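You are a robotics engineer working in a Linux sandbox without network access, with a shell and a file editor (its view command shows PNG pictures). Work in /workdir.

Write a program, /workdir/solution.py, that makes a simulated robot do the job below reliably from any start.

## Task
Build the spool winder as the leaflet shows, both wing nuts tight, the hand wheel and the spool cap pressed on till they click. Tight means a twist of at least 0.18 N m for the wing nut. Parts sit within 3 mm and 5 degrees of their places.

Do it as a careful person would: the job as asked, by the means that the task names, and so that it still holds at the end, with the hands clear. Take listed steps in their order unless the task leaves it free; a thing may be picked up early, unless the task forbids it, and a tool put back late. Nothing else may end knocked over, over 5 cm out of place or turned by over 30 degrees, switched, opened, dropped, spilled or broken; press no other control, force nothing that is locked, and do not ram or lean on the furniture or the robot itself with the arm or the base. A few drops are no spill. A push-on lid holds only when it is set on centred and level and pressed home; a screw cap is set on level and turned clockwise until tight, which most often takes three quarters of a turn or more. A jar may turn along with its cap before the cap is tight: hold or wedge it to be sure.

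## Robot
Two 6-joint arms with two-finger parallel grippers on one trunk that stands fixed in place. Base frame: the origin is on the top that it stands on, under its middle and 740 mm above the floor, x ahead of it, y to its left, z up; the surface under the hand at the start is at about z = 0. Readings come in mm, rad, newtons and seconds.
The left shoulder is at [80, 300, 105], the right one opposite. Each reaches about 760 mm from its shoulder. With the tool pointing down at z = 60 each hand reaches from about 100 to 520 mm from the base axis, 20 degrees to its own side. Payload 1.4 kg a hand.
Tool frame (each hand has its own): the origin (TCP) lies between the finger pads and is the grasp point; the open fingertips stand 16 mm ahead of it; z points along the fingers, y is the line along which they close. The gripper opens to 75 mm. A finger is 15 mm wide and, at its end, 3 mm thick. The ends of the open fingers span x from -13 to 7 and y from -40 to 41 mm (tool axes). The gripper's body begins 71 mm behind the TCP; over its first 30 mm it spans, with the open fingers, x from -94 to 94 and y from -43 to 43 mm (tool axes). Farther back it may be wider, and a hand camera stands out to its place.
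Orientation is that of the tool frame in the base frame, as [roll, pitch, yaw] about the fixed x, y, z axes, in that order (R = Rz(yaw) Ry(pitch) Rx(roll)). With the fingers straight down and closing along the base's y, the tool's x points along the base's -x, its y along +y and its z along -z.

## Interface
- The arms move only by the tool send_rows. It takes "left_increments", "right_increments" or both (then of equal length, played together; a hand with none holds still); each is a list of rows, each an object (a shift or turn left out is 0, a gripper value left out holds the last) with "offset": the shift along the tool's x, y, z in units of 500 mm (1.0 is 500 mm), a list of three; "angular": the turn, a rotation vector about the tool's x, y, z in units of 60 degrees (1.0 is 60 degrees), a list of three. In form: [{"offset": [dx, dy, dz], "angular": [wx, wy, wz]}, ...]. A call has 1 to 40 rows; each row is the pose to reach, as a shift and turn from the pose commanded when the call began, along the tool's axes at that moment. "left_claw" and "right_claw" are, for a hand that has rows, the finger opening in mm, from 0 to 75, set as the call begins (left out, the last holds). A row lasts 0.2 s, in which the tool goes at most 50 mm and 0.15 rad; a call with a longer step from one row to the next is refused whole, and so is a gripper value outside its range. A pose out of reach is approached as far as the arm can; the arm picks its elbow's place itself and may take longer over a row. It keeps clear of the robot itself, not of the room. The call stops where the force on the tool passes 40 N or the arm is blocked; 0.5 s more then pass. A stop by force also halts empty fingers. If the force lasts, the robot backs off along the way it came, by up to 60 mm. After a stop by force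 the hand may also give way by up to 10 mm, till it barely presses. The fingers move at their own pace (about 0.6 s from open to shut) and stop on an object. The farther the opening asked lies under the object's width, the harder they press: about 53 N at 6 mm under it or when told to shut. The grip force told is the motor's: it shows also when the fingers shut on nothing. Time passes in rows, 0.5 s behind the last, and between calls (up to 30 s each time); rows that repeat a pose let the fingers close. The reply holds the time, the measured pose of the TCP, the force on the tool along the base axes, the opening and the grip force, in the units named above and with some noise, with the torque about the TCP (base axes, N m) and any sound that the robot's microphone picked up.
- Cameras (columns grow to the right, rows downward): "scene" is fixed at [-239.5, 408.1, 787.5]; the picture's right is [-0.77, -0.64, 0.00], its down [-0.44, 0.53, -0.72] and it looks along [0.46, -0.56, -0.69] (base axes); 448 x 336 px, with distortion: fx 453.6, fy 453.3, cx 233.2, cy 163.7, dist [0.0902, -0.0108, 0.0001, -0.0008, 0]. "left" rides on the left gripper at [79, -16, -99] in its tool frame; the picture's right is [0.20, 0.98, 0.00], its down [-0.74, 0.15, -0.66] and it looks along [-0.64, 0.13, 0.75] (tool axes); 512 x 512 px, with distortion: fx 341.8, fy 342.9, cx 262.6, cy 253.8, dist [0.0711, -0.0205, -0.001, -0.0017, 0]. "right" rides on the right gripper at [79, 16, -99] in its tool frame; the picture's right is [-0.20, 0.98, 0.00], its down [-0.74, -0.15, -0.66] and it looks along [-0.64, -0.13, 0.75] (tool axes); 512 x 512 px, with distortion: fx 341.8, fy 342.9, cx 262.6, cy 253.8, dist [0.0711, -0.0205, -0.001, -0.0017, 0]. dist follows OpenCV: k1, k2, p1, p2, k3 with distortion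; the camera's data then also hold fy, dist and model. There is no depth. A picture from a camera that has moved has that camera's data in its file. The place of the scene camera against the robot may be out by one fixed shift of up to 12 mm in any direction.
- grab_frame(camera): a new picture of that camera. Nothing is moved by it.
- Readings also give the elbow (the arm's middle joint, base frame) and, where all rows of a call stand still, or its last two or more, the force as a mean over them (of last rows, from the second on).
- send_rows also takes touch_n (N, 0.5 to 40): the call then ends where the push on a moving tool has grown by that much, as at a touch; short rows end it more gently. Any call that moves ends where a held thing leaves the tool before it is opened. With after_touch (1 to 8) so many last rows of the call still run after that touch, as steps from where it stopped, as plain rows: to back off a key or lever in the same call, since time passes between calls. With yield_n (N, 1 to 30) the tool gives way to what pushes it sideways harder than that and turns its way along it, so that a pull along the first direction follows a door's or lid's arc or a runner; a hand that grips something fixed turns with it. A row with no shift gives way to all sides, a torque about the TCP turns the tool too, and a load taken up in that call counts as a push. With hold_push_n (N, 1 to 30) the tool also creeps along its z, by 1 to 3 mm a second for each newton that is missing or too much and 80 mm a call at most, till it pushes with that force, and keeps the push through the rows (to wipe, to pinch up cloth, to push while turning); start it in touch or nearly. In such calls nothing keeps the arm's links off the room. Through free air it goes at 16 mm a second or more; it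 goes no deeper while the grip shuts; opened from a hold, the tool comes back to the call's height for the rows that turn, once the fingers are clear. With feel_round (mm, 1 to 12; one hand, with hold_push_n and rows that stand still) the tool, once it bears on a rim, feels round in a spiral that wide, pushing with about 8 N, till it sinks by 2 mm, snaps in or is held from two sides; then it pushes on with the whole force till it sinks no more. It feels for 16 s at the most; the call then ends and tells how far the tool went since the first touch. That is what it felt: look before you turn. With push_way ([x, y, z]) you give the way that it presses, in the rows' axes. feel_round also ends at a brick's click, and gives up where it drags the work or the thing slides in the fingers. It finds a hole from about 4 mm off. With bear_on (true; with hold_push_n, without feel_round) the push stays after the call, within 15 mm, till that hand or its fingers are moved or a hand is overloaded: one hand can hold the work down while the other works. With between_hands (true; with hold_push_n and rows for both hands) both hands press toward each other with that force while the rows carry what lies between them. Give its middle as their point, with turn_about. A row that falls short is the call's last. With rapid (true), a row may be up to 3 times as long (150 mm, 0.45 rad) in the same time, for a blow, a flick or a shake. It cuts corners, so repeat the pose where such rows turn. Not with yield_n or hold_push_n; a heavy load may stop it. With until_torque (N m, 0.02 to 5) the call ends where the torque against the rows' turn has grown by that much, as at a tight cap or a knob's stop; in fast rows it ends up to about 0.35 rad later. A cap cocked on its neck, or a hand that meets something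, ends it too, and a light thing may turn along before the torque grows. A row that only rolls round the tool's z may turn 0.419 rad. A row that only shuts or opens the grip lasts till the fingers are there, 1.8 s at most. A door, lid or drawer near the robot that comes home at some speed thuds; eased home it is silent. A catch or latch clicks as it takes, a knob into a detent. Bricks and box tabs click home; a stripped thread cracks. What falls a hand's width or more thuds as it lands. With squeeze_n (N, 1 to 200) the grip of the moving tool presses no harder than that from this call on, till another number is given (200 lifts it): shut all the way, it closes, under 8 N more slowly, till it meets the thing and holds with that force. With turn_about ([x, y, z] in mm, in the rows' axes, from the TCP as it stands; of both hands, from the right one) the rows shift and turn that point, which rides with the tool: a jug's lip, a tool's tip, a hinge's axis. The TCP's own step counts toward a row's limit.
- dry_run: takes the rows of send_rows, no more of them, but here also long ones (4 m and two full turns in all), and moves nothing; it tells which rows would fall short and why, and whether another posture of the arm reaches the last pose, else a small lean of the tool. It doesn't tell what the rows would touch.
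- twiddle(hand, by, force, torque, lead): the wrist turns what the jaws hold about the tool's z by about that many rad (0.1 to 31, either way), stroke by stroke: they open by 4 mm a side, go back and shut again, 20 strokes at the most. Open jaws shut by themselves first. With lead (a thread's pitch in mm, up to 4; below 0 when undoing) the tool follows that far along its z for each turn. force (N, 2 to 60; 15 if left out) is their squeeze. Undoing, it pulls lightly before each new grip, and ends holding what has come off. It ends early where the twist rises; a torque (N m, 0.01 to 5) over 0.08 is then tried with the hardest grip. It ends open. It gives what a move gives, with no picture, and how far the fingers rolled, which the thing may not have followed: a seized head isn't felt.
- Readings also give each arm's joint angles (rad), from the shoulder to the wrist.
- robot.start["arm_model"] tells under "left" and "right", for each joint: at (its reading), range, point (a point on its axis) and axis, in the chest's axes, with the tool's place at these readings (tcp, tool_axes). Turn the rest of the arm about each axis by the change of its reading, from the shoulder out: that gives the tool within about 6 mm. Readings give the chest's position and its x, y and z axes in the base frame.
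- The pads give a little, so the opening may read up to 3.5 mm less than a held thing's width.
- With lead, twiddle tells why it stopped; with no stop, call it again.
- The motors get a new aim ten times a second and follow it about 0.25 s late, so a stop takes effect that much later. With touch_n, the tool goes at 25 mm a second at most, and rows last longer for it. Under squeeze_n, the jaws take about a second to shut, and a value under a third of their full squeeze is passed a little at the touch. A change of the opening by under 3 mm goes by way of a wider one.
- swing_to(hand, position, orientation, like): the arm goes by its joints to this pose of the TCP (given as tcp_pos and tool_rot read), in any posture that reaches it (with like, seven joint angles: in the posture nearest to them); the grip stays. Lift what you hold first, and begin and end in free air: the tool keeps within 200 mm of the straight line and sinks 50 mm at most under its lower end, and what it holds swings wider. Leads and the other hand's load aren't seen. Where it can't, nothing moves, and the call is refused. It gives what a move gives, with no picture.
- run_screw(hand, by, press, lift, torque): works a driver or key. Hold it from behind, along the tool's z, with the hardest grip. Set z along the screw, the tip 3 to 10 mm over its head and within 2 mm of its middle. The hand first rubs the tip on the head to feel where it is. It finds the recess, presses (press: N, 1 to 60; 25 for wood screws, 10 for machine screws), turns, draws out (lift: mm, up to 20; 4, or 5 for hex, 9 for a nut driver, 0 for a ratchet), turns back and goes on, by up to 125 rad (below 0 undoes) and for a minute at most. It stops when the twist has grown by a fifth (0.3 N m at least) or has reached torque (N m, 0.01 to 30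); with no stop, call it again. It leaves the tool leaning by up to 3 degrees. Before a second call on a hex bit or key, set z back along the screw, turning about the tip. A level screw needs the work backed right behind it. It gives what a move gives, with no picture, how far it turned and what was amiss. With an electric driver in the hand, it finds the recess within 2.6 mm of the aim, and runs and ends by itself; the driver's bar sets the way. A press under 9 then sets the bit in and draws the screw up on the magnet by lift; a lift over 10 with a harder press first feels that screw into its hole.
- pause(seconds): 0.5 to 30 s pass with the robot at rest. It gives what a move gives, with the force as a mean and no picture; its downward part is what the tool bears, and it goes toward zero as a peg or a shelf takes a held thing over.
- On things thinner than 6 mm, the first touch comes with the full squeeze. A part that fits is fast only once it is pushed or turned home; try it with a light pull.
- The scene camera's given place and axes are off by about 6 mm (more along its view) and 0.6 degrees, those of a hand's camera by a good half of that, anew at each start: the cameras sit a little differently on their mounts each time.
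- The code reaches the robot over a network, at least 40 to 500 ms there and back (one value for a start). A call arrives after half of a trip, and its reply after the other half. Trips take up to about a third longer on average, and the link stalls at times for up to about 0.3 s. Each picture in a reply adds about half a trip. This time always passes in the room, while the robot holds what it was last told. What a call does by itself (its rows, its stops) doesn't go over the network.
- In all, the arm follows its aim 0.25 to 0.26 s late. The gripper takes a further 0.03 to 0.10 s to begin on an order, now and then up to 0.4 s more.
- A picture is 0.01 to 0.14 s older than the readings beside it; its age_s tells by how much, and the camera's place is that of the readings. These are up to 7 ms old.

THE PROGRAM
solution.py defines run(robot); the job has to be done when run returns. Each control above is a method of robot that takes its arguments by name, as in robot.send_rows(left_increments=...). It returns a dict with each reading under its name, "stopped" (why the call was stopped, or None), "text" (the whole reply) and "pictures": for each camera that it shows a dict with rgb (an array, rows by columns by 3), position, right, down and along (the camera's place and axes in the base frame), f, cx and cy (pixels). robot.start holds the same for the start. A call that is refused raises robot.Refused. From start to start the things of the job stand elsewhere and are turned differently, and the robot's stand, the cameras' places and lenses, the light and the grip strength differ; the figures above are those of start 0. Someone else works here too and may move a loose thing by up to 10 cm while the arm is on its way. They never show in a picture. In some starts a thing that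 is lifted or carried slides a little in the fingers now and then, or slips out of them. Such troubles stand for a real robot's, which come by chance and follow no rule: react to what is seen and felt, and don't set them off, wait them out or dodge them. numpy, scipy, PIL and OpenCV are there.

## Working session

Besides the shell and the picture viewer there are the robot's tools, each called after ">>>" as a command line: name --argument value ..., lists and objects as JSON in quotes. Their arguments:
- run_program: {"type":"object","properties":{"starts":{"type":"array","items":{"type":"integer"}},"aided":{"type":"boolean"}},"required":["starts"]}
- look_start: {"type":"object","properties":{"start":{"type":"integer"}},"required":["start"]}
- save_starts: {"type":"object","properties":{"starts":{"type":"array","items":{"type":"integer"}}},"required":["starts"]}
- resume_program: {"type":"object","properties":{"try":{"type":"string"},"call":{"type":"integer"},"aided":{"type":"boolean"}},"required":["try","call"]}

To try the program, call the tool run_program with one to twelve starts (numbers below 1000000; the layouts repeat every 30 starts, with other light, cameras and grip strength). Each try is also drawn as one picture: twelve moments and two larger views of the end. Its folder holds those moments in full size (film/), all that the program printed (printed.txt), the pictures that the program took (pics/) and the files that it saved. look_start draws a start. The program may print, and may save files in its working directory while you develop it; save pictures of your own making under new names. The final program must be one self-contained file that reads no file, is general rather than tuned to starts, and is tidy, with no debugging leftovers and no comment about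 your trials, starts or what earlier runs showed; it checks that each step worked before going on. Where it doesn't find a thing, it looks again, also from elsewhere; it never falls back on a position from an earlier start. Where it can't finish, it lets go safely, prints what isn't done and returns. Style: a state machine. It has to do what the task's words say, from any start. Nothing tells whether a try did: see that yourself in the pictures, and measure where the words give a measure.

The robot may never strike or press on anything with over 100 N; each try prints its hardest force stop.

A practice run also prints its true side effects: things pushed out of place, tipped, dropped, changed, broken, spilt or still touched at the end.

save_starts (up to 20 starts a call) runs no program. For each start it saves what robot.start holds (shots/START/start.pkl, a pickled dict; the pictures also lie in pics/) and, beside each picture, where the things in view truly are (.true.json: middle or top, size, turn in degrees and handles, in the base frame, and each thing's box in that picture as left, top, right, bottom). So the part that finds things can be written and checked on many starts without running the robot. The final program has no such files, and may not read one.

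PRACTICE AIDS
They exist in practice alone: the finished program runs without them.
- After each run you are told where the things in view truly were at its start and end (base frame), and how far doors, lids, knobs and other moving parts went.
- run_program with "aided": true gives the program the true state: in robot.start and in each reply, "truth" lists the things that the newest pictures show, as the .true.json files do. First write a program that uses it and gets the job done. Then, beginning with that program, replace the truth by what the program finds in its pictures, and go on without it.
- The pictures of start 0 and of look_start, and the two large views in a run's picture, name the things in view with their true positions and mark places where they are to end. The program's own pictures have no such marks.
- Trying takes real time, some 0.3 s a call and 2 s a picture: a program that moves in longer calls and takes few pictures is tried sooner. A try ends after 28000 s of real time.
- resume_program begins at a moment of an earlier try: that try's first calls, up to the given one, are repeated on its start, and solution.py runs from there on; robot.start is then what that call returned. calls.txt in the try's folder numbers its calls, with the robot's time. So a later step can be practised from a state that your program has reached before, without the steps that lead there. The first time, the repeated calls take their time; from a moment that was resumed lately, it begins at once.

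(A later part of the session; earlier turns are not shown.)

```bash
cd /workdir; cat src/a_geometry.py src/b_camera.py src/c_shapes.py
```

```text
"""Builds the spool winder of the leaflet with two soft arms and their hand cameras.

The arms first calibrate themselves on the grain of the bench. Each part is then
found, picked up, measured in the fingers, lined up with its seat and pressed home.
Lengths are in mm, angles in rad, forces in N; poses are 4 x 4 matrices.
"""
import re
from contextlib import suppress
from dataclasses import dataclass, replace
from functools import cached_property, lru_cache
from itertools import islice, product

import cv2
import numpy as np
from scipy.spatial.transform import Rotation

# ---------------------------------------------------------------- geometry

UP = np.array([0.0, 0.0, 1.0])
DOWN = np.diag([-1.0, 1.0, -1.0])
DEG = np.pi / 180


def rot(vector):
    return cv2.Rodrigues(np.array(vector, float))[0]


def rotvec(matrix):
    return Rotation.from_matrix(matrix[:3, :3]).as_rotvec()


def rx(angle):
    c, s = np.cos(angle), np.sin(angle)
    return np.array([[1, 0, 0], [0, c, -s], [0, s, c]])


def ry(angle):
    c, s = np.cos(angle), np.sin(angle)
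    return np.array([[c, 0, s], [0, 1, 0], [-s, 0, c]])


def rz(angle):
    c, s = np.cos(angle), np.sin(angle)
    return np.array([[c, -s, 0], [s, c, 0], [0, 0, 1]])


def pose(rotation, position=(0, 0, 0)):
    result = np.eye(4)
    result[:3, :3] = rotation
    result[:3, 3] = position
    return result


def shift(x=0.0, y=0.0, z=0.0):
    return pose(np.eye(3), (x, y, z))


def upright(x, y, z=0.0, yaw=0.0):
    return pose(rz(yaw), (x, y, z))


def twist(six):
    return pose(rot(six[3:]), six[:3])


def inverse(frame):
    return np.linalg.inv(frame)


def apply(frame, points):
    return np.asarray(points) @ frame[:3, :3].T + frame[:3, 3]


def yaw_of(frame):
    return np.arctan2(frame[1, 0], frame[0, 0])


def wrap(angle, period=2 * np.pi):
    return (angle + period / 2) % period - period / 2


def ramp(value, low, high):
    return np.clip((value - low) / (high - low), 0, 1)


def norm(vectors):
    return np.linalg.norm(vectors, axis=-1)


def unit(vectors):
    return vectors / (norm(vectors)[..., None] + 1e-12)


# ---------------------------------------------------------------- kinematics

SIDE = {"left": 1.0, "right": -1.0}
ROOT = {hand: np.array([60.0, 300.0 * side, 0.0]) for hand, side in SIDE.items()}
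JOINT_LOW = np.array([-2.583, -1.536, 0.35, -1.536, 0.035, -2.059])
JOINT_HIGH = np.array([3.019, 2.059, 3.054, 1.536, 3.107, 2.059])
FLANGE_TO_TOOL = pose(DOWN, (-44, 0, -166.25))
LINK_MASS = np.array([0.0, 1.4, 1.0, 0.45, 0.4, 0.7])
LINK_CENTRE = np.array([(0, 0, 0), (0, 0, 132), (122, 0, 55), (20, 0, -55), (0, 0, -35), (-15, 0, -85)])
GEAR_GIVE = np.array([0, 0.0005, 0.0005, 0.015, 0.015, 0])


def links(hand, q):
    """Frames of the six links, relative to the foot of the arm."""
    side = SIDE[hand]
    frames = [pose(rz(-side * q[0]), (0, 0, 105))]
    for step in (pose(ry(q[1]), (20, 0, 0)),
                 pose(ry(q[2] - np.pi / 2), (0, 0, 264)),
                 pose(ry(q[3] - np.pi / 2), (245, 0, 60)),
                 pose(rx(side * (q[4] - np.pi / 2)), (0, 0, -74)),
                 pose(rz(side * q[5]))):
        frames.append(frames[-1] @ step)
    return np.array(frames)


def joint_axes(hand, frames):
    side = SIDE[hand]
    local = [(0, 0, -side), (0, 1, 0), (0, 1, 0), (0, 1, 0), (side, 0, 0), (0, 0, side)]
    return np.einsum("jab,jb->ja", frames[:, :3, :3], local)


def forward(hand, q):
    """Tool pose as the robot reckons it from its motors."""
    return shift(*ROOT[hand]) @ links(hand, q)[-1] @ FLANGE_TO_TOOL


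def backward(hand, tool):
    """Joint angles for a tool pose, or None beyond the length of the arm."""
    side = SIDE[hand]
    flange = tool @ inverse(FLANGE_TO_TOOL)
    wrist = flange[:3, 3] - ROOT[hand] - 105 * UP
    bearing = np.arctan2(wrist[1], wrist[0])
    m = rz(-bearing) @ flange[:3, :3]
    pitch = np.arctan2(m[0, 2], m[2, 2])
    out = np.hypot(wrist[0], wrist[1]) - 20 + 74 * np.sin(pitch)
    high = wrist[2] + 74 * np.cos(pitch)
    upper, fore = 264, np.hypot(245, 60)
    cosine = (out ** 2 + high ** 2 - upper ** 2 - fore ** 2) / (2 * upper * fore)
    if abs(cosine) > 1:
        return None
    bend = np.arccos(cosine)
    shoulder = np.arctan2(out, high) - np.arctan2(fore * np.sin(bend), upper + fore * cosine)
    elbow = bend + np.arctan2(60, 245)
    return np.array([-side * bearing, shoulder, elbow, pitch - shoulder - elbow + np.pi,
                     np.pi / 2 - side * np.arcsin(np.clip(m[1, 2], -1, 1)),
                     side * np.arctan2(m[1, 0], m[1, 1])])


def jacobian(hand, q):
    frames = links(hand, q)
    axes = joint_axes(hand, frames)
    arms = (frames[-1] @ FLANGE_TO_TOOL)[:3, 3] - frames[:, :3, 3]
    return np.vstack([np.cross(axes, arms).T, axes.T])


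def sag(hand, q):
    """How far the weight of the arm turns each joint beyond its motor."""
    frames = links(hand, q)
    origins = frames[:, :3, 3]
    centres = np.einsum("jab,jb->ja", frames[:, :3, :3], LINK_CENTRE) + origins
    beyond = np.triu(np.ones((6, 6))) * LINK_MASS
    lever = beyond @ centres - beyond.sum(1)[:, None] * origins
    axes = joint_axes(hand, frames)
    return GEAR_GIVE * 0.00981 * (lever[:, 0] * axes[:, 1] - lever[:, 1] * axes[:, 0])


def read_joints(reply, hand):
    """Joint angles, sharpened with the less noisy reading of the tool pose."""
    q = np.delete(reply[hand + "_joint angles"], 2)
    tool = forward(hand, q)
    turned = Rotation.from_euler("xyz", reply[hand + "_tool_rot"]).as_matrix() @ tool[:3, :3].T
    miss = np.r_[reply[hand + "_tcp_pos"] - tool[:3, 3], rotvec(turned)]
    weight = 1 / np.repeat([0.08, 0.001], 3)
    system = np.vstack([jacobian(hand, q) * weight[:, None], np.eye(6) / 0.0007])
    return q + np.linalg.lstsq(system, np.r_[miss * weight, np.zeros(6)], rcond=None)[0]


# ---------------------------------------------------------------- cameras

CAMERA_MOUNT = {"left": pose(rot(np.radians([-34.334, -27.963, 74.698])), (79, -16.3, -99)),
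                "right": pose(rot(np.radians([-29.511, -36.227, 96.821])), (79, 16.3, -99))}
FULLY_OPEN = 75.0
# Straight stretches of a finger's outline (tool axes, y from its pad) and how many points to use on each.
FINGER_EDGES = [((-8.2, -0.4, 13), (-43.2, 1.8, -25), 16), ((5.4, 4.45, 7), (5.55, 8.5, -15), 10),
                ((5.65, 13.4, -25), (5.6, 21.8, -45), 8), ((-3, 0, 16), (3, 0, 16), 3),
                ((5.2, 0.5, 16), (5.6, 1.5, 16), 2)]
FINGER_OUTLINE = np.array([(5.5, 0, 16), (5.5, 2.8, 16), (5.5, 4.5, 7), (5.5, 8.5, -14), (5.5, 15.5, -30),
                           (5.5, 22, -45), (5.5, 30, -62), (5.5, 30, -75), (-30, 3, -68), (-62, 3, -45),
                           (-43, 1.8, -25), (-24, 0.5, -4), (-5.5, -0.5, 16)])
PALM_ROW = 405
BENCH_COLOUR = np.array([0.80, 0.74, 0.625], np.float32)


def sample(image, pixels, how=cv2.INTER_LINEAR):
    """Image values at pixel places of any shape; zero outside the image."""
    flat = np.asarray(pixels, np.float32).reshape(-1, 2)
    rows = np.resize(flat, (len(flat) // 512 + 1, 512, 2))
    values = cv2.remap(image, rows, None, how).reshape((-1,) + image.shape[2:])
    return values[:len(flat)].reshape(pixels.shape[:-1] + image.shape[2:])


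class View:
    """One picture of a hand camera, with the place it was taken from."""

    def __init__(self, picture, hand, q, opening):
        self.rgb, self.hand, self.q, self.opening = np.asarray(picture["rgb"], np.uint8), hand, q, opening
        self.focal = np.array([picture["f"], picture.get("fy", picture["f"])])
        self.middle = np.array([picture["cx"], picture["cy"]])
        self.distortion = np.array(picture.get("dist", np.zeros(5)), float)
        self.tool = self.camera = self.clear = self.gain = None

    def locate(self, model):
        """Takes the camera's place and colour balance from the arm model and masks the fingers."""
        self.tool, self.gain = model.tool(self.q), model.gain
        self.camera = self.tool @ model.camera_mount
        fingers = np.zeros(self.rgb.shape[:2], np.uint8)
        for side in (1, -1):
            outline = (FINGER_OUTLINE + (0, self.opening / 2, 0)) * (1, side, 1)
            cv2.fillPoly(fingers, [self.project(apply(self.tool, outline)).round().astype(np.int32)], 1)
        fingers[PALM_ROW:] = fingers[0] = fingers[:, 0] = fingers[:, -1] = 1
        self.clear = 1 - cv2.dilate(fingers, np.ones((7, 7), np.uint8))
        return self

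    @property
    def eye(self):
        return self.camera[:3, 3]

    def project(self, points):
        local = (np.asarray(points) - self.eye) @ self.camera[:3, :3]
        depth = np.maximum(local[..., 2], 1e-3)
        x, y = np.clip(local[..., 0] / depth, -1.3, 1.3), np.clip(local[..., 1] / depth, -1.3, 1.3)
        k1, k2, p1, p2 = self.distortion[:4]
        r2 = x * x + y * y
        scale = 1 + k1 * r2 + k2 * r2 * r2
        bent = np.stack([x * scale + 2 * p1 * x * y + p2 * (r2 + 2 * x * x),
                         y * scale + p1 * (r2 + 2 * y * y) + 2 * p2 * x * y], -1)
        return bent * self.focal + self.middle

    def rays(self, pixels):
        bent = (np.array(pixels, float).reshape(-1, 1, 2) - self.middle) / self.focal
        straight = cv2.undistortPoints(bent, np.eye(3), self.distortion).reshape(-1, 2)
        return np.c_[straight, np.ones(len(straight))] @ self.camera[:3, :3].T

    def on_level(self, pixels, z):
        rays = self.rays(pixels)
        return self.eye + rays * ((z - self.eye[2]) / np.minimum(rays[:, 2:], -1e-3))

    def sees(self, pixels):
        return sample(self.clear, pixels, cv2.INTER_NEAREST) > 0

    def light(self):
        """The balanced picture in linear light, in which blur does not shift edges."""
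        return self.colours() ** 2

    def colours(self):
        """The picture, balanced so that white is about (1, 1, 1)."""
        return self.rgb * self.gain


def edge_profiles(image, pixels, normals, reach):
    """Contrast along each normal, at every half pixel from just beyond -reach to just beyond reach."""
    along = normals[:, None, ::-1] * (1, -1)
    scan = pixels[:, None] + np.arange(-reach - 1, reach + 1.01, 0.5)[:, None] * normals[:, None]
    profile = sample(image, np.array([scan - along, scan, scan + along])).mean(0)
    return norm((profile[:, 2:] - profile[:, :-2]) / (profile.mean(1, keepdims=True) + 0.03))


def find_edges(image, pixels, normals, reach):
    """Offset along each normal of the strongest nearby step in the image, and its contrast."""
    slope = edge_profiles(image, pixels, normals, reach)
    steps = np.arange(-reach, reach + 0.01, 0.5)
    peaks = slope[:, 1:-1] * (slope[:, 1:-1] >= np.maximum(slope[:, :-2], slope[:, 2:]))
    best = np.argmax(peaks * (1 - 0.4 * (steps / reach) ** 2), 1)
    before, peak, after = (slope[np.arange(len(best)), best + i] for i in range(3))
    fraction = np.clip(0.5 * (before - after) / np.minimum(before - 2 * peak + after, -1e-6), -1, 1)
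    return steps[best] + 0.5 * fraction, peaks[np.arange(len(best)), best]


def edge_normals(view, points, tangents):
    pixels = view.project(points)
    return pixels, unit(view.project(points + 0.05 * tangents) - pixels)[:, ::-1] * (-1, 1)


# ---------------------------------------------------------------- self-calibration

# Spread of the unknowns of one arm: joint offsets, camera mount, foot of the arm.
MODEL_SPREAD = np.array([0.04] * 6 + [2.4, 2.4, 4.5, 0.004, 0.004, 0.004] + [12, 3, 3, 0.02, 0.02, 1e-6])
PLAY_SPREAD = np.array([2.3, 0.7, 0.7, 2.0, 1.5, 1.5]) * 1e-3


class ArmModel:
    """Maps motor angles to where the tool and its camera really are, and back."""

    def __init__(self, hand, errors=np.zeros(len(MODEL_SPREAD)), gain=None):
        self.hand, self.errors, self.gain = hand, errors, gain
        self.camera_mount = CAMERA_MOUNT[hand] @ twist(errors[6:12])
        self.foot = shift(*ROOT[hand]) @ twist(errors[12:]) @ shift(*-ROOT[hand])

    def tool(self, q):
        return self.foot @ forward(self.hand, q + self.errors[:6] + sag(self.hand, q))

    def camera(self, q):
        return self.tool(q) @ self.camera_mount

    def joints(self, tool):
        q = backward(self.hand, inverse(self.foot) @ tool)
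        return None if q is None else q - self.errors[:6] - sag(self.hand, q - self.errors[:6])


def bench_gain(views):
    """Channel gains that give the bench, which fills most pictures, its usual colour."""
    pixels = np.concatenate([view.rgb[:200:4, ::4].reshape(-1, 3) for view in views]) + 1.0
    wood = pixels[pixels[:, 0] > 1.15 * pixels[:, 2]]
    return (BENCH_COLOUR / np.median(wood, 0)).astype(np.float32)


def finger_evidence(views):
    """Normal equations for the camera mount, from the outline of the open fingers."""
    view = views[0]
    image = np.mean([v.rgb for v in views], 0, dtype=np.float32)
    points, tangents = [], []
    for side, (start, end, count) in product((1, -1), FINGER_EDGES):
        start, end = (np.array([start, end]) + (0, view.opening / 2, 0)) * (1, side, 1)
        points.extend(start + (end - start) * (i + 0.5) / count for i in range(count))
        tangents.extend([unit(end - start)] * count)

    def seen_as(errors):
        return view.camera @ inverse(CAMERA_MOUNT[view.hand] @ twist(errors))

    errors = np.zeros(6)
    for reach in (32, 24, 12, 5, 3, 2):
        frame = seen_as(errors)
        pixels, normals = edge_normals(view, apply(frame, points), tangents @ frame[:3, :3].T)
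        offset, _ = find_edges(image, pixels, normals, reach)
        slopes = np.array([((view.project(apply(seen_as(errors + 1e-5 * e), points)) - pixels) * normals).sum(1)
                           for e in np.eye(6)]) / 1e-5
        weight = 1 / (1 + (4 * offset / reach) ** 2) / 0.6 ** 2
        matrix, vector = (slopes * weight) @ slopes.T, slopes @ (weight * (offset + errors @ slopes))
        errors = np.linalg.solve(matrix + np.diag(MODEL_SPREAD[6:12] ** -2), vector)
    return matrix, vector


def grain_features(view):
    """Keypoints of the wood grain: places on the bench, camera rays and descriptors."""
    half = 260
    corner = view.eye[:2] + 200 * view.camera[:2, 2] - half
    coarse = np.arange(1.5, 2 * half, 4)
    ground = np.dstack(np.meshgrid(corner[0] + coarse, corner[1] + coarse, 0.0))
    size = (2 * half, 2 * half)
    pixels = cv2.resize(view.project(ground).astype(np.float32), size)
    near = cv2.resize(norm(ground - view.eye), size) < 2 * view.eye[2]
    colours = view.colours()
    tint = -np.diff(np.log(cv2.GaussianBlur(colours, (0, 0), 1.2) / BENCH_COLOUR + 0.02), axis=2)
    wood = sample(view.clear * (norm(tint) < 0.14), pixels, cv2.INTER_NEAREST) * near
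    wood = cv2.erode(wood, np.ones((5, 5), np.uint8))
    grey = np.log(sample(colours.mean(2), pixels) + 0.02) * wood
    mean = cv2.GaussianBlur(grey, (0, 0), 8) / (cv2.GaussianBlur(wood.astype(np.float32), (0, 0), 8) + 1e-4)
    grain = np.clip(128 + 1200 * (grey - mean) * wood, 0, 255).astype(np.uint8)
    inner = cv2.erode(wood, np.ones((11, 11), np.uint8))
< truncated lines 363-479 >
...--------------------------------------------------- the parts


@dataclass(frozen=True)
class Solid:
    """An upright prism over a rounded rectangle; a bore is only its mouth, at `top`."""
    half_x: float
    half_y: float
    corner: float
    bottom: float
    top: float
    x: float = 0.0
    y: float = 0.0
    chamfer: float = 0.0
    colour: str = ""
    bore: bool = False
    crisp: bool = True

    def outside(self, points):
        """Distance of points from the outline, seen from above; negative inside."""
        gap = np.abs(points[..., :2] - (self.x, self.y)) - (self.half_x - self.corner, self.half_y - self.corner)
        dx, dy = gap[..., 0], gap[..., 1]
        return np.hypot(np.maximum(dx, 0), np.maximum(dy, 0)) + np.minimum(np.maximum(dx, dy), 0) - self.corner

    def distance(self, points):
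        return np.maximum(self.outside(points), np.maximum(points[..., 2] - self.top, self.bottom - points[..., 2]))

    @lru_cache(maxsize=None)
    def outline(self):
        """Points round the outline at z = 0, and their outward normals."""
        points, normals = [], []
        inner = np.array([self.half_x - self.corner, self.half_y - self.corner, 0])
        count = int(np.clip(1.3 * self.corner, 5, 16)) if self.corner > 1.5 else 0
        corners = [inner * signs for signs in ((1, 1, 0), (-1, 1, 0), (-1, -1, 0), (1, -1, 0), (1, 1, 0))]
        for quarter in range(4):
            for i in range(count):
                normals.append(rz((quarter + (i + 0.5) / count) * np.pi / 2)[:, 0])
                points.append(corners[quarter] + self.corner * normals[-1])
            side = corners[quarter + 1] - corners[quarter]
            steps = int(2.5 * np.sqrt(norm(side)))
            for i in range(steps):
                normals.append(rz((quarter + 1) * np.pi / 2)[:, 0])
                points.append(corners[quarter] + self.corner * normals[-1] + side * (i + 0.5) / steps)
        return np.array(points) + (self.x, self.y, 0), np.array(normals)


def disc(radius, bottom, top, **more):
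    return Solid(radius, radius, radius, bottom, top, **more)


def bore(radius, level, x=0.0, y=0.0):
    return disc(radius, level, level, x=x, y=y, bore=True)


@dataclass(frozen=True, eq=False)
class Kind:
    name: str
    colour: str
    solids: tuple
    period: float = 0.0     # turn after which it looks the same; 0 if it is round
    teeth: int = 0

    @cached_property
    def height(self):
        return max(solid.top for solid in self.solids)

    @cached_property
    def radius(self):
        return max(norm(solid.outline()[0]).max() for solid in self.solids)

    @cached_property
    def skin(self):
        """Points round the lower and upper rims of its solids."""
        return np.vstack([solid.outline()[0][::3] + level * UP
                          for solid in self.solids if not solid.bore for level in (solid.bottom, solid.top)])


PLATE, ROW = 14.0, 18.0
AXLE_X, STUD_X, POST_Y = (-56.0, -16.0, 18.0, 52.0), (-100.0, 100.0), -38.0
HOLDER_X, SPARE_HOLE_X = (-31.0, 1.0, 33.0, 65.0), -65.0

BASE = Kind("base", "slate", (
    Solid(114.8, 53.8, 6, 0, PLATE), bore(5.05, PLATE, 0, POST_Y), *(bore(4.05, PLATE, x, ROW) for x in AXLE_X),
    *(disc(2.8, PLATE, 44.8, x=x, y=ROW, chamfer=0.9, colour="steel") for x in STUD_X)), period=2 * np.pi)
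HOLDER = Kind("axle holder", "white", (
    Solid(82.9, 15.9, 4, 0, 14), bore(5.45, 14, SPARE_HOLE_X), *(bore(4.5, 14, x) for x in HOLDER_X)), period=np.pi)
AXLE = Kind("axle", "steel", (disc(3.95, 0, 34, chamfer=1),))
CRANK = Kind("crank gear", "red", (
    disc(27.5, 0, 10, crisp=False), disc(6.9, 10, 25), Solid(4.6, 4.6, 0, 25, 36, chamfer=0.4)),
    period=np.pi / 2, teeth=26)
SMALL_IDLER = Kind("small idler", "yellow", (
    disc(15.5, 0, 10, crisp=False), disc(8.1, 10.2, 14.7, chamfer=0.4), bore(4.3, 14.7), bore(4.3, 0)), teeth=14)
LARGE_IDLER = Kind("large idler", "green", (
    disc(21.5, 0, 10, crisp=False), disc(8.1, 10.2, 14.7, chamfer=0.4), bore(4.3, 14.7), bore(4.3, 0)), teeth=20)
SPINDLE = Kind("spindle gear", "blue", (
    disc(15.5, 0, 10, crisp=False), disc(6.9, 10, 58.8, chamfer=1), disc(4, 58.8, 66.7, chamfer=1)), teeth=14)
PILLAR = Kind("pillar", "white", (disc(8, 0, 15.5, chamfer=0.4), bore(3.3, 15.5)))
BRIDGE = Kind("bridge", "white", (
    Solid(110.7, 12.85, 4, 0, 7.9), *(bore(3.35, 7.9, x) for x in STUD_X),
    *(bore(r, 7.9, x) for r, x in zip((7.6, 4.6, 4.6, 7.6), AXLE_X)),
    Solid(3, 9, 0, 7, 7.91, x=-79, colour="red", crisp=False)), period=2 * np.pi)
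NUT = Kind("wing nut", "steel", (
    disc(6.9, 0, 7, chamfer=1.3), bore(3.35, 7), bore(3.35, 0),
    *(Solid(half, 1.6, 0, low, high, x=side * x, crisp=False) for side in (-1, 1)
      for half, low, high, x in ((2, 3, 7, 9), (3, 7, 11, 10.6), (2.4, 11, 15.5, 12.9)))), period=np.pi)
COLLAR = Kind("collar", "orange", (disc(18, 0, 7.5, chamfer=0.4), bore(7.55, 7.5)))
WHEEL = Kind("hand wheel", "dark", (
    disc(28.1, 11.5, 18.8, chamfer=0.6), disc(12, 0, 11.5, crisp=False),
    disc(6.25, 18.8, 41, x=19, chamfer=1, colour="red"),
    *(bore(5.5, 18.8, 18 * np.cos(a), 18 * np.sin(a)) for a in np.arange(1, 6) * np.pi / 3)), period=2 * np.pi)
SPOOL = Kind("spool", "purple", (
    disc(28.9, 24.2, 25.8, chamfer=0.3), disc(28.9, 0, 1.6), disc(15, 1.6, 24.2, crisp=False), bore(7.6, 25.8)))
CAP = Kind("spool cap", "blue", (disc(12.8, 0, 13, chamfer=1.1), bore(4.3, 0)))
POST = Kind("guide post", "green", (
    disc(7.9, 9.8, 47, chamfer=0.4), disc(4.7, 0, 9.8), disc(2.95, 47, 64, chamfer=0.8, colour="steel")))
ROLLER = Kind("guide roller", "yellow", (disc(11, 0, 13.5, chamfer=0.4), bore(3.3, 13.5)))


@dataclass(frozen=True)
class Fall:
    """How a part may lie after a fall, and its width at the level where the fingers then take it.

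    `rests` gives, for each lean in degrees, a lean at which it can be let go to come to rest more upright.
    """
    rests: dict
    width: float
    level: float
    roll: float = 0.0


FALLS = {AXLE: Fall({90: 0}, 8, 21), CRANK: Fall({131: 50}, 55, 5), SPINDLE: Fall({100: 15}, 14, 27),
         SMALL_IDLER: Fall({90: 20, 180: 92}, 31, 5), LARGE_IDLER: Fall({90: 20, 180: 91}, 43, 5),
         PILLAR: Fall({90: 12}, 16, 8), NUT: Fall({90: 8, 123: 33}, 30, 13, np.pi / 2), COLLAR: Fall({90: 20}, 36, 4),
         WHEEL: Fall({152: 58}, 56, 15, np.pi), SPOOL: Fall({90: 20}, 58, 22), CAP: Fall({90: 15, 180: 93}, 26, 7),
         POST: Fall({90: 0}, 16, 30), ROLLER: Fall({90: 15}, 22, 7)}


def leans_of(kind):
    """The leans, in degrees, at which a thing can rest on the bench."""
    return (0, *FALLS[kind].rests) if kind in FALLS else (0,)


@lru_cache(maxsize=None)
def lying(kind, lean):
    """The frame of a part that leans towards x by so many degrees and touches the bench, its middle over the origin."""
    if not lean:
        return np.eye(4)
    axes = ry(lean * DEG) @ rz(FALLS[kind].roll)
    return pose(axes, (-kind.height / 2 * axes[0, 2], 0, -(kind.skin @ axes[2]).min()))


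@dataclass(eq=False)
class Body:
    """A thing in the room; its frame has the origin under its middle and z up its axis."""
    kind: Kind
    frame: np.ndarray

    @property
    def place(self):
        return self.frame[:3, 3]

    @property
    def middle(self):
        return apply(self.frame, self.kind.height / 2 * UP)

    @property
    def lean(self):
        return min(leans_of(self.kind), key=lambda lean: abs(np.cos(lean * DEG) - self.frame[2, 2]))

    def turned(self, turn, pivot):
        return Body(self.kind, pose(rz(turn), pivot) @ shift(*-pivot) @ self.frame)

    def distance(self, points):
        local = apply(inverse(self.frame), points)
        return np.min([solid.distance(local) for solid in self.kind.solids if not solid.bore], 0)

    def hides(self, points, eye, margin):
        """Which points are behind this body, grown by the margin."""
        inward = inverse(self.frame)
        points, eye = apply(inward, points), apply(inward, eye)
        hidden = np.zeros(len(points), bool)
        rise = eye[2] - points[:, 2] + 1e-9
        for solid in self.kind.solids:
            if not solid.bore:
                enter = np.clip((solid.bottom - margin - points[:, 2]) / rise, 0, 1)
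                leave = np.clip((solid.top + margin - solid.chamfer * (margin < 0) - points[:, 2]) / rise, 0, 1)
                way = eye[:2] - points[:, :2]
                nearest = (((solid.x, solid.y) - points[:, :2]) * way).sum(1) / ((way * way).sum(1) + 1e-9)
                nearest = np.clip(nearest, np.minimum(enter, leave), np.maximum(enter, leave))
                crossing = points[:, :2] + np.array([enter, nearest, leave])[..., None] * way
                hidden |= (enter != leave) & (solid.outside(crossing).min(0) < margin)
        return hidden

    def edges(self, eye):
        """Points and directions of the edges that face the eye."""
        eye = apply(inverse(self.frame), eye)
        points, tangents = [], []
        for solid in self.kind.solids:
            if not solid.crisp:
                continue
            rim, normals = solid.outline()
            along = np.cross(UP, normals)
            facing = ((eye - rim) * normals).sum(1)
            inset = np.where(facing > 0, 1, facing + eye[2] - solid.top < 0)[:, None] * solid.chamfer
            points.append(rim - inset * normals + (solid.top - solid.chamfer + inset) * UP)
            tangents.append(along)
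            if solid.bore:
                continue
            front = facing * (solid.top - solid.bottom) > 1.2 * norm(eye - rim)
            points.append(rim[front] + solid.bottom * UP)
            tangents.append(along[front])
            towards = (eye - (solid.x, solid.y, 0)) * (1, 1, 0)
            if solid.corner == solid.half_x and norm(towards) > 1.5 * solid.corner:
                count = int(0.7 * (solid.top - solid.bottom) * norm(towards) / norm(eye))
                levels = np.linspace(solid.bottom, solid.top - solid.chamfer, count + 2)[1:-1, None] * UP
                for angle in np.arccos(solid.corner / norm(towards)) * np.array([1, -1]):
                    points.append((solid.x, solid.y, 0) + solid.corner * rz(angle) @ unit(towards) + levels)
                    tangents.append(np.tile(np.sign(angle) * UP, (count, 1)))
        return apply(self.frame, np.vstack(points)), np.vstack(tangents) @ self.frame[:3, :3].T


def visible(view, points, body, others):
    seen = view.sees(view.project(points)) & ~body.hides(points, view.eye, -0.3)
    sight = unit(body.place - view.eye)
    for other in others:
        size = body.kind.radius + body.kind.height + other.kind.radius + other.kind.height
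        if norm(np.cross(other.place - view.eye, sight)) < size:
            seen &= ~other.hides(points, view.eye, 1.0) | (other.distance(points) < 1.0)
    return seen


def fit(view, body, spread, others=(), axes=np.eye(3), search=np.zeros((1, 3))):
    """Moves a body's frame onto its edges in a picture; also gives the share of edges that were found.

    It first takes the best of the shifts in `search`; `spread` tells how far it may then
    shift along, and turn about, each of the given axes.
    """
    image = view.light()
    middle = apply(body.frame, min(body.kind.height / 2, 15) * UP)
    about = pose(axes, middle)
    stiffness = np.maximum(spread, 1e-6) ** -2.0
    start, change, moved, share = np.zeros(6), np.zeros(6), body, 0.0
    for reach in (0, 3, 2, 2):
        points, tangents = moved.edges(view.eye)
        seen = visible(view, points, moved, others)
        if seen.sum() < 8:
            return body.frame, 0.0
        points = points[seen]
        pixels, normals = edge_normals(view, points, tangents[seen])
        push = ((view.project(points + 0.01 * np.eye(3)[:, None]) - pixels) * normals).sum(2).T / 0.01
        slopes = np.hstack([push @ axes, np.cross(points - middle, push) @ axes])
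        if reach:
            offset, contrast = find_edges(image, pixels, normals, reach)
            trust = ramp(contrast, 0, 0.2) ** 2 / (1 + (2 * offset / reach) ** 2) ** 2
            change += np.linalg.solve((slopes.T * trust) @ slopes + np.diag(stiffness),
                                      slopes.T @ (trust * offset) - stiffness * change)
            share = np.mean((np.abs(offset) < 1.0) & (contrast > 0.08))
        else:
            offsets = search @ slopes[:, :3].T
            far = np.ceil(np.abs(offsets).max()) + 1
            profiles = np.tanh(edge_profiles(image, pixels, normals, far) / 0.4)
            support = profiles[np.arange(len(points)), np.round(2 * (offsets + far) + 1).astype(int)].mean(1)
            start[:3] = search[np.argmax(support * (1 - 0.01 * norm(search)))]
        moved = Body(body.kind, about @ twist(start + change) @ inverse(about) @ body.frame)
    return moved.frame, share


def fit_held(view, body, resting, odds):
    """Like fit, for a body in the fingers; it is taken to have swung there if that is better by `odds`."""
    axes, steps = rz(yaw_of(view.tool @ pose(rz(np.pi / 2))) - np.pi / 2), np.arange(-5, 5.1, 0.5)[:, None]
    spread = np.array([1, 0.4, 0.1 if resting else 0.4, 0.003, 0.006, 0.05 * (body.kind in (BRIDGE, WHEEL))])
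    pads, search = pose(axes, apply(view.tool, 10 * UP)), steps * (1, 0, 0)
    still = fit(view, body, spread, axes=axes, search=search)
    spread[4] = 0.04
    if not resting:
        spread[[0, 2]], search = (0.3, 2), steps[steps[:, 0] <= 1] * UP
    swung = max((fit(view, Body(body.kind, pads @ pose(ry(angle)) @ inverse(pads) @ body.frame), spread,
                     axes=axes, search=search) for angle in np.array([0, -5, 5, -10, 10, -15, 15]) * DEG),
                key=lambda result: result[1])
    return swung if swung[1] > still[1] + odds else still


def track(view, body, pivot, others):
    """Like fit, for a large flat body that may also have slid a little or turned about a pivot."""
    spread = (2, 2, 0.4, 0.001, 0.001, 0.01)
    best = fit(view, body, spread, others, search=shifts_within(3, 0.5))
    for turn in sorted(np.arange(-12, 12.1, 1.5) * DEG, key=abs):
        if best[1] < 0.6:
            turned = body.turned(turn, pivot)
            turned.frame, _ = fit(view, turned, spread, others, search=shifts_within(10, 1))
            best = max(best, fit(view, turned, spread, others), key=lambda result: result[1])
    return best


def joined(whole, kind, seat):
    """The kind that results when a part is added at a seat; what can turn is taken as a blurred disc."""
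    solids = []
    for solid in kind.solids:
        if solid.bore and not solid.top:
            continue
        if kind is not BRIDGE and not solid.corner:
            solid = disc(norm(solid.outline()[0]).max(), solid.bottom, solid.top, crisp=False)
        x, y, z = apply(seat, (solid.x, solid.y, 0))
        solids.append(replace(solid, x=x, y=y, bottom=solid.bottom + z, top=solid.top + z,
                              colour=solid.colour or kind.colour))
    return replace(whole, solids=whole.solids + tuple(solids))
```

```bash
cd /workdir; cat src/d_finding.py
```

```text
# ---------------------------------------------------------------- finding things

CELL = 2.5
BENCH_AREA = np.array([(20.0, -780.0), (700.0, 520.0)])
# Direction of each paint in log-colour space, its width, and the strength from which it counts.
PAINTS = {"red": (6, 17, 0.36), "orange": (39, 15, 0.34), "yellow": (78, 16, 0.37),
          "green": (140, 30, 0.22), "blue": (-125, 25, 0.27), "purple": (-60, 20, 0.2)}
# Brightness at which a pixel begins to count as each grey, and at which it counts in full.
GREYS = {"white": (0.35, 0.55), "dark": (0.8, 0.55), "steel": (0.12, 0.25)}


@lru_cache(maxsize=40)
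def smoothed(view):
    return cv2.GaussianBlur(view.rgb, (0, 0), 1.0)


def tints(view, pixels):
    """Balanced colours at pixel places; channels that are burnt out are made up to between white and wood."""
    raw = sample(smoothed(view), pixels)
    rgb = raw * view.gain
    for channel, ratio in ((1, 1.12), (0, 1.06)):
        rgb[..., channel] = np.maximum(rgb[..., channel], (raw[..., channel] > 250) * ratio * rgb[..., channel + 1])
    return rgb


def likeness(colour, rgb):
    """How much balanced colours are of the named colour, from 0 to 1."""
    red, green, blue = np.moveaxis(np.log(rgb + 0.02), -1, 0)
    warmth, cast, light = red - blue, 2 * green - red - blue, rgb[..., 1]
    if colour in PAINTS:
        hue, width, strength = PAINTS[colour]
        off_hue = np.abs(wrap(np.arctan2(green - blue, red - green) / DEG - hue, 360))
        return ramp(off_hue, width + 5, width - 3) * ramp(np.hypot(green - blue, red - green) - strength, -0.06, 0.06)
    if colour == "bench":
        return ramp(warmth, 0.13, 0.19) * ramp(warmth, 0.62, 0.52) * ramp(np.abs(cast - 0.08), 0.2, 0.14)
    plain = ramp(np.abs(cast), 0.22, 0.14)
    if colour == "slate":
        return plain * ramp(warmth, 0.0, -0.06) * ramp(warmth, -0.42, -0.32) * ramp(light, 0.9, 0.8)
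    return plain * ramp(warmth, 0.21, 0.13) * ramp(warmth, -0.16, -0.08) * ramp(light, *GREYS[colour])


def ground_grid(area):
    return np.stack(np.meshgrid(*(np.arange(low, high, CELL) for low, high in area.T), 0.0, indexing="ij"), -1)[:, :, 0]


def mosaic(views, colour, level, area):
    """Evidence, from -1 to 1, for a colour on a level plane; 0 where nothing was seen."""
    grid = ground_grid(area).astype(np.float32) + np.float32(level * UP)
    evidence, total = np.zeros((2,) + grid.shape[:2])
    for view in views:
        low, high = ((view.eye[:2] + 250 * view.camera[:2, 2] + [[-330], [330]] - area[0]) / CELL).clip(0).astype(int)
        window = slice(low[0], high[0]), slice(low[1], high[1])
        if grid[window].size:
            pixels = view.project(grid[window])
            seen = view.sees(pixels)
            weight = ((view.eye[2] - level) / norm(grid[window][seen] - view.eye)) ** 4
            if len(weight):
                evidence[window][seen] += weight * (2 * likeness(colour, tints(view, pixels[seen])) - 1)
                total[window][seen] += weight
    return evidence / (total + 0.005)


def footprint_peaks(solid, colour, views, area, count):
    """Frames on the bench at which a solid fits the mosaic of a colour best."""
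    plate = solid.half_x > 50
    evidence = mosaic(views, colour, solid.top if plate else 0.3 * solid.bottom + 0.7 * solid.top, area)
    half = CELL * np.ceil((np.hypot(solid.half_x, solid.half_y) + 10) / CELL)
    patch = ground_grid(np.array([(-half, -half), (half + 1, half + 1)]))
    best, best_yaw = np.full(evidence.shape, -np.inf), np.zeros(evidence.shape)
    for yaw in np.arange(0, 180, 3 if plate else 15 if solid.half_x != solid.half_y else 180) * DEG:
        gap = solid.outside(patch @ rz(yaw))
        inside, ring = gap < 0, (gap > 2) & (gap < 10)
        score = cv2.filter2D(np.float32(evidence), -1, np.float32(inside / inside.sum() - ring / ring.sum()),
                             borderType=cv2.BORDER_CONSTANT)
        best_yaw[score > best] = yaw
        best = np.maximum(best, score)
    grid, frames = ground_grid(area), []
    while len(frames) < count and best.max() > 0.3:
        peak = np.unravel_index(best.argmax(), best.shape)
        frames.append(pose(rz(best_yaw[peak]), grid[peak]))
        best[norm(grid - grid[peak]) < solid.half_x + 10] = 0
    return frames


def probes(body, eye):
    """Points near a body, grouped by what a ray from the eye through them should show."""
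    across = np.linalg.svd((body.middle - eye)[None])[2][1:]
    size = 1.15 * np.hypot(body.kind.radius, body.kind.height / 2) + 4
    steps = np.linspace(-size, size, int(np.clip(1.3 * size, 30, 110)))
    points = body.middle + np.array(np.meshgrid(steps, steps)).reshape(2, -1).T @ across
    beyond = eye + 3 * (points - eye)
    near = body.hides(beyond, eye, 4.0)
    points, beyond = points[near], beyond[near]
    groups = {"around": ~body.hides(beyond, eye, 0.7), "bore": np.zeros(len(points), bool)}
    local, local_eye = apply(inverse(body.frame), points), apply(inverse(body.frame), eye)
    for solid in sorted(body.kind.solids, key=lambda s: (s.bore, s.top)):
        if solid.bore:
            mouth = local_eye + (solid.top - local_eye[2]) / (local[:, 2:] - local_eye[2]) * (local - local_eye)
            name, hit = "bore", solid.outside(mouth) < 0
            hit[hit] = ~body.hides(apply(body.frame, mouth[hit]), eye, -0.3)
        else:
            alone = Body(replace(body.kind, solids=(solid,)), body.frame)
            name, hit = solid.colour or body.kind.colour, alone.hides(beyond, eye, -0.3)
        groups = {key: members & ~hit for key, members in groups.items()}
        groups[name] = groups.get(name, False) | hit
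    return {name: points[members][::members.sum() // 200 + 1] for name, members in groups.items() if members.any()}


def resemblance(view, body, shifts):
    """For each shift of a body: how well the picture shows it there (up to 1), and how much of it is in view."""
    shown = {}
    for name, points in probes(body, view.eye).items():
        pixels = view.project(points + shifts[:, None])
        shown[name] = tints(view, pixels), view.sees(pixels)

    def mean(name, values, unseen=0.5):
        return ((values * shown[name][1]).sum(1) + unseen) / (shown[name][1].sum(1) + 1)

    colour = body.kind.colour
    inside, around = shown[colour][0], shown["around"][0]
    score = mean(colour, likeness(colour, inside)) - mean("around", likeness(colour, around))
    score *= 0.6 + 0.4 * mean("around", likeness("bench", around))
    if "red" in shown and colour != "red":
        score *= 0.4 + 0.6 * mean("red", likeness("red", shown["red"][0]))
    if "bore" in shown:
        darker = 1 - shown["bore"][0].max(-1) / mean(colour, inside.max(-1))[:, None]
        score *= 0.6 + 0.55 * mean("bore", ramp(darker, 0.0, 0.25))
    return score, shown[colour][1].mean(1)


def shifts_within(reach, step):
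    steps = np.arange(-reach, reach + 0.01, step)
    return np.array(list(product(steps, steps, [0.0])))


def best_views(body, views):
    """The few pictures that show a body most fully and from nearest."""
    solid = body.kind.solids[0]
    rim = apply(body.frame, solid.outline()[0] + solid.top * UP)
    worth = [view.sees(view.project(rim)).mean() ** 3 / norm(view.eye - body.place) for view in views]
    return [views[i] for i in np.argsort(worth)[:-5:-1] if worth[i] > 1e-4]


def settle(body, views, span=2 * np.pi):
    """The frame near a body's own that the colours in its pictures agree on most, and their agreement."""
    kind, views = body.kind, best_views(body, views)
    if kind.solids[0].half_x > kind.solids[0].half_y:
        rounds = [(np.add.outer(np.arange(0, kind.period, np.pi), (-DEG, 0, DEG)).ravel(), 4.5, 1.5, 3),
                  ((-0.4 * DEG, 0, 0.4 * DEG), 1, 1, 4)]
    elif body.lean % 180:
        rounds = [(np.arange(-span / 2, span / 2, 15 * DEG), 2 * round(3 + kind.height / 9), 2, 2),
                  (np.arange(-8, 9, 4) * DEG, 2, 1, 4)]
    elif kind in (NUT, WHEEL):
        rounds = [(np.arange(0, kind.period, 20 * DEG), 6, 2, 2), ((-7 * DEG, 0, 7 * DEG), 2, 1, 4)]
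    else:
        rounds = [((0,), 2 * round(3 + kind.height / 9), 2, 2), ((0,), 2, 1, 4)]
    frame, best = body.frame, 0.0
    for turns, reach, step, used in rounds:
        shifts, start, best = shifts_within(reach, step), Body(kind, frame), 0.0
        for turn in turns:
            turned = start.turned(turn, start.middle)
            total, weights = np.zeros(len(shifts)), 0.02
            for view in views[:used]:
                score, in_view = resemblance(view, turned, shifts)
                weight = (in_view * 200 / norm(view.eye - turned.place)) ** 2
                total, weights = total + weight * score, weights + weight
            if (total / weights).max() > best:
                best, frame = (total / weights).max(), shift(*shifts[(total / weights).argmax()]) @ turned.frame
        if best < 0.15:
            break
    return frame, best


def detect(kind, lean, views, area, count):
    """Things of a kind that rest on the bench at a lean, as (agreement of colours and edges, body)."""
    footprint, rest = kind.solids[0], lying(kind, lean)
    if 0 < lean <= 100:
        footprint = Solid(kind.height / 2, FALLS[kind].width / 2, 2, 0, 1.5 * rest[2, 3])
    for peak in footprint_peaks(footprint, kind.colour, views, area, count):
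        frame, score = settle(Body(kind, peak @ rest), views)
        if score > 0.22:
            body = Body(kind, frame)
            share = np.mean([fit(view, body, (3, 3, 0, 0, 0, 0.05), search=shifts_within(2, 0.5))[1]
                             for view in best_views(body, views)[:2]])
            yield score * ramp(share, -0.2, 0.85) - 0.03 * (lean > 0), body


def take_stock(views, wanted, known, likely, area=BENCH_AREA, leans=(0,)):
    """Bodies for a list of kinds, as far as the pictures show them; `likely` adds to the score of a place."""
    hits = [(score + likely(body.middle), body) for kind, lean in product(dict.fromkeys(wanted), leans)
            for score, body in detect(kind, lean, views, area, 8 * wanted.count(kind) * len(leans))]
    bodies = []
    for score, body in sorted(hits, key=lambda hit: -hit[0]):
        missing = wanted.count(body.kind) > sum(other.kind is body.kind for other in bodies)
        column = body.middle * (1, 1, 0) + np.outer((3, 14), UP)
        room = min(other.distance(column).min() for other in [*known, *bodies])
        if missing and score > 0.3 and room > min(8, body.kind.radius - 1):
            bodies.append(body)
    return bodies


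def close_to(middle):
    return lambda place: -0.25 * ramp(norm(place - middle), 400, 800)


def square_turn(view, top):
    """The turn, about a frame at its middle, of the plain top face of the crank's square end."""
    shifts, grid, light = shifts_within(2, 0.25), shifts_within(5.8, 0.4), view.light()
    inside = np.abs(grid).max(1) < 4.3
    face = np.median(sample(light, view.project(apply(top, shifts))), 0)
    alike = np.exp(-(norm(np.log((light + 0.01) / (face + 0.01))) / 0.3) ** 2)

    def match(turn):
        seen = sample(alike, view.project(apply(top, grid @ rz(turn).T + shifts[:, None])))
        return (seen[:, inside].mean(1) - seen[:, ~inside].mean(1)).max()

    return max(np.arange(0, 90, 1.5) * DEG, key=match)


def best_lookouts(cameras, ground, count=4):
    """Indices of the few camera poses that between them show a patch of the bench best."""
    local = np.array([apply(inverse(camera), ground.reshape(-1, 3)) for camera in cameras])
    sight = local[..., :2] / np.maximum(local[..., 2:], 1)
    worth = (np.abs(sight + (0, 0.3)) < (0.65, 0.4)).all(2) / norm(local)
    chosen = []
    for _ in range(count):
        chosen.append(worth.sum(1).argmax())
        worth[:, worth[chosen[-1]] > 0] *= 0.3
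        worth[chosen[-1]] = 0
    return sorted(set(chosen))


def axles_in(holder, views):
    """The axles of a full holder, whose one empty hole, dark against its rim, tells which way round it lies."""
    def shade(x):
        rings = apply(holder.frame @ shift(x, 0, 14), np.multiply.outer((0.6, 2.4), AXLE.solids[0].outline()[0]))
        shades = [np.divide(*np.median(sample(smoothed(view), view.project(rings))[..., 1] + 1.0, 1))
                  for view in views if view.sees(view.project(rings)).all()]
        return np.median(shades) if shades else 0.55

    if shade(SPARE_HOLE_X) > shade(-SPARE_HOLE_X):
        holder.frame = holder.frame @ pose(rz(np.pi))
    return [Body(AXLE, holder.frame @ shift(x, 0, 4)) for x in HOLDER_X]
```

```bash
cd /workdir; cat src/e_arm.py
```

```text
# ---------------------------------------------------------------- moving an arm

STIFFNESS = np.array([80, 80, 80, 10, 10, 10]) * 1e3
FRICTION_LAG = np.array([5, 12, 10, 7, 8, 8]) * 1e-3
SHAKE = np.array([14, 24, -22, 22, 22, 22]) * 1e-3
WRIST = np.array([0, 0, 0, 1, 1, 0])
KEEP_OUT = Body(Kind("mast and arm feet", "", (
    disc(52, 0, 56), disc(32, 0, 102), disc(17, 0, 700, x=-19),
    *(Solid(35, 103, 0, 0, 65, *root[:2]) for root in ROOT.values()))), np.eye(4))
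# How far the robot keeps the fingers, palm, camera and wrist motor from that, and from the axis of the upper arm.
BERTH = np.array([(0, 56), (-4, 41), (15, 68), (30, 0)])


class Setback(Exception):
    """A step did not go as planned."""


class NoWay(Setback):
    """A motion could not be planned, and nothing has moved."""


def grip(yaw, tilt=0.0):
    """Tool axes with a level line between the fingers, leaning forward by the tilt."""
    return rz(yaw) @ ry(-tilt) @ DOWN


def around(hand, radius, bearing, z, tilt=0.0, yaw=0.0):
    """Tool pose about the foot of an arm; angles in degrees, positive towards the other arm."""
    bearing, yaw = -SIDE[hand] * bearing * DEG, -SIDE[hand] * yaw * DEG
    return pose(grip(bearing + yaw, tilt * DEG), ROOT[hand] + rz(bearing) @ (radius, 0, z))


@lru_cache(maxsize=None)
def hand_points(opening):
    """Points on the skin of the fingers, and of the palm and camera, in the tool frame."""
    fingers = [(x, side * (opening / 2 + y), z)
               for z in (16, 8, 0, -8, -16, -22, -28, -36, -47, -62)
               for x in np.linspace(6.5, 0.92 * z - 21, 7 if z < 8 else 3)
               for y in (0, np.interp(z, (-62, -16, 16), (30, 9, 3))) for side in (1, -1)]
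    palm = [(x, y, z) for y in np.linspace(-44, 44, 7)
            for x, z in [(x, -71) for x in range(-94, 30, 15)] + [(50, -95), (72, -105), (90, -87), (106, -105),
                                                                  (-94, -101), (-80, -166), (-80, -240)]]
    return np.array(fingers), np.array(palm, float)


class Arm:
    """One arm. Its joints stick, so it leads them when it moves and shakes them out when it stops."""

    def __init__(self, robot, hand):
        self.robot, self.hand, self.model = robot, hand, ArmModel(hand)
        self.clicked = False
        self.take(robot.start)
        self.aim, self.adrift = self.q, True

    def take(self, reply):
        self.reply, self.q = self.listen(reply), read_joints(reply, self.hand)

    def listen(self, reply):
        self.clicked |= any(sound in reply["text"] for sound in ("snap", "click"))
        return reply

    @property
    def tool(self):
        return self.model.tool(self.q)

    @property
    def opening(self):
        return self.reply[self.hand + "_gripper_width"]

    @property
    def twist(self):
        """Torque in N m with which the tool is held back from turning clockwise."""
        return self.reply[self.hand + "_torque"][2]

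    def margin(self, tool):
        q = self.model.joints(tool)
        return -1.0 if q is None else min((q - JOINT_LOW).min(), (JOINT_HIGH - q).min())

    def joints(self, tool):
        if self.margin(tool) < -0.05:
            raise NoWay("a pose is out of reach")
        return self.model.joints(tool)

    def own_clearance(self, q, opening):
        """About how much nearer to its own body the robot would let the hand come."""
        fingers, palm = hand_points(round(opening))
        groups = fingers, palm[palm[:, 0] < 40], [(88, -20 * SIDE[self.hand], -118)]
        berth, least = np.repeat(BERTH, [*map(len, groups), 1], 0), np.inf
        for angles, slack in ((q, 0), (q + self.model.errors[:6], 10)):
            frames = shift(*ROOT[self.hand]) @ links(self.hand, angles)
            points = np.vstack([apply(frames[-1] @ FLANGE_TO_TOOL, np.vstack(groups)), apply(frames[3], (62, 0, -74))])
            local = apply(inverse(frames[1]), points) + (10, 0, 0)
            gaps = np.c_[KEEP_OUT.distance(points), norm(local - np.clip(local[:, 2:], 0, 264) * UP)] - berth
            least = min(least, gaps.min() + slack, norm(points[:, :2] - ROOT[self.hand][:2] * (1, -1)).min() - 100)
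        return least

    def swing(self, q):
        """Goes to joint angles outright, which also settles any doubt about the present aim."""
        target = forward(self.hand, q)
        try:
            self.take(self.robot.swing_to(
                hand=self.hand, position=target[:3, 3].tolist(), like=np.insert(q, 2, 0).tolist(),
                orientation=Rotation.from_matrix(target[:3, :3]).as_euler("xyz").tolist()))
            self.aim, self.adrift = q, False
        except self.robot.Refused:
            self.play([q, q])

    def rows(self, path):
        steps = inverse(forward(self.hand, self.aim)) @ [forward(self.hand, q) for q in path]
        return {self.hand + "_increments": [
            {"offset": (step[:3, 3] / 500).tolist(), "angular": (rotvec(step) / (60 * DEG)).tolist()}
            for step in steps]}

    def permitted(self, path):
        """The path without the small swerves round its end that would take the hand too near the robot."""
        if min(self.own_clearance(q, self.opening) for q in path) < 25:
            short = re.findall(r"short: row ([\d, ]+)", self.listen(self.robot.dry_run(**self.rows(path)))["text"])
            for row in map(int, re.findall(r"\d+", " ".join(short))):
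                if row == len(path) or np.abs(path[row - 1] - path[-1]).max() > 0.06:
                    raise NoWay("the hand would meet the robot's own body")
                path[row - 1] = path[-1]
            if short: trace('  permitted', short, len(path))  # DEV
        return path

    def play(self, waypoints, **options):
        """Runs through joint angles, one row each unless a step is too long for that."""
        path = [self.aim]
        for q in np.clip(waypoints, JOINT_LOW + 0.01, JOINT_HIGH - 0.01):
            speeds = np.array([jacobian(self.hand, at) @ (q - path[-1]) for at in np.linspace(path[-1], q, 3)])
            count = int(max(norm(speeds[:, :3]).max() / 44, norm(speeds[:, 3:]).max() / 0.135)) + 1
            path.extend(np.linspace(path[-1], q, count + 1)[1:])
        for piece in np.array_split(path[1:], (len(path) + 38) // 40):
            self.take(self.robot.send_rows(**self.rows(self.permitted(piece)), **options))
            if self.reply["stopped"] or "out of reach" in self.reply["text"]:
                self.aim, self.adrift = self.q, True
                raise Setback(self.reply["stopped"] or "the arm fell short")
            self.aim = piece[-1]
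            self.adrift |= self.own_clearance(self.aim, self.opening) < 6

    def set_fingers(self, opening):
        self.play([self.aim] * 2, **{self.hand + "_claw": float(np.clip(opening, 0, FULLY_OPEN))})

    def lift(self, height, step):
        """Raises the tool straight up, by the height or by as much of it as it can."""
        for z in np.linspace(height, 0, 5, endpoint=False):
            if self.margin(shift(z=z) @ self.tool) > 0.04:
                with suppress(NoWay):
                    return self.play(self.line(shift(z=z) @ self.tool, step))

    def follow(self, tools, lead=1.0):
        """Joint angles through tool poses after the first, each led by the lag that friction will take back."""
        path = np.array([self.joints(tool) for tool in tools])
        return list(path[1:] + lead * FRICTION_LAG * np.clip(np.diff(path, axis=0) * (len(path) - 1) / 0.006, -1, 1))

    def line(self, target, step=20.0, start=None, lead=1.0):
        start = self.tool if start is None else start
        way, turn = target[:3, 3] - start[:3, 3], rotvec(target[:3, :3] @ start[:3, :3].T)
        count = int(max(norm(way) / step, norm(turn) / 0.12)) + 1
        return self.follow([pose(rot(turn * t) @ start[:3, :3], start[:3, 3] + way * t)
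                            for t in np.linspace(0, 1, count + 1)], lead)

    def shake(self, q, which=1, rows=10):
        """A dying shake, after which the joints rest at their aim and not beside it."""
        return [q + which * SHAKE * size * (-1) ** i for i, size in enumerate(np.linspace(1, 0.2, rows))] + [q]

    def go(self, target, step=20.0):
        self.play(self.line(target, step) + self.shake(self.joints(target), 0.85, 8))

    def bearing_down(self, q, force):
        """The aim with which the arm, held up at these joint angles, presses straight down."""
        return q - force * jacobian(self.hand, q + self.model.errors[:6])[2] / STIFFNESS

    def look(self):
        picture = self.listen(self.robot.grab_frame(camera=self.hand))["pictures"][self.hand]
        return View(picture, self.hand, self.q, self.opening).locate(self.model)
```

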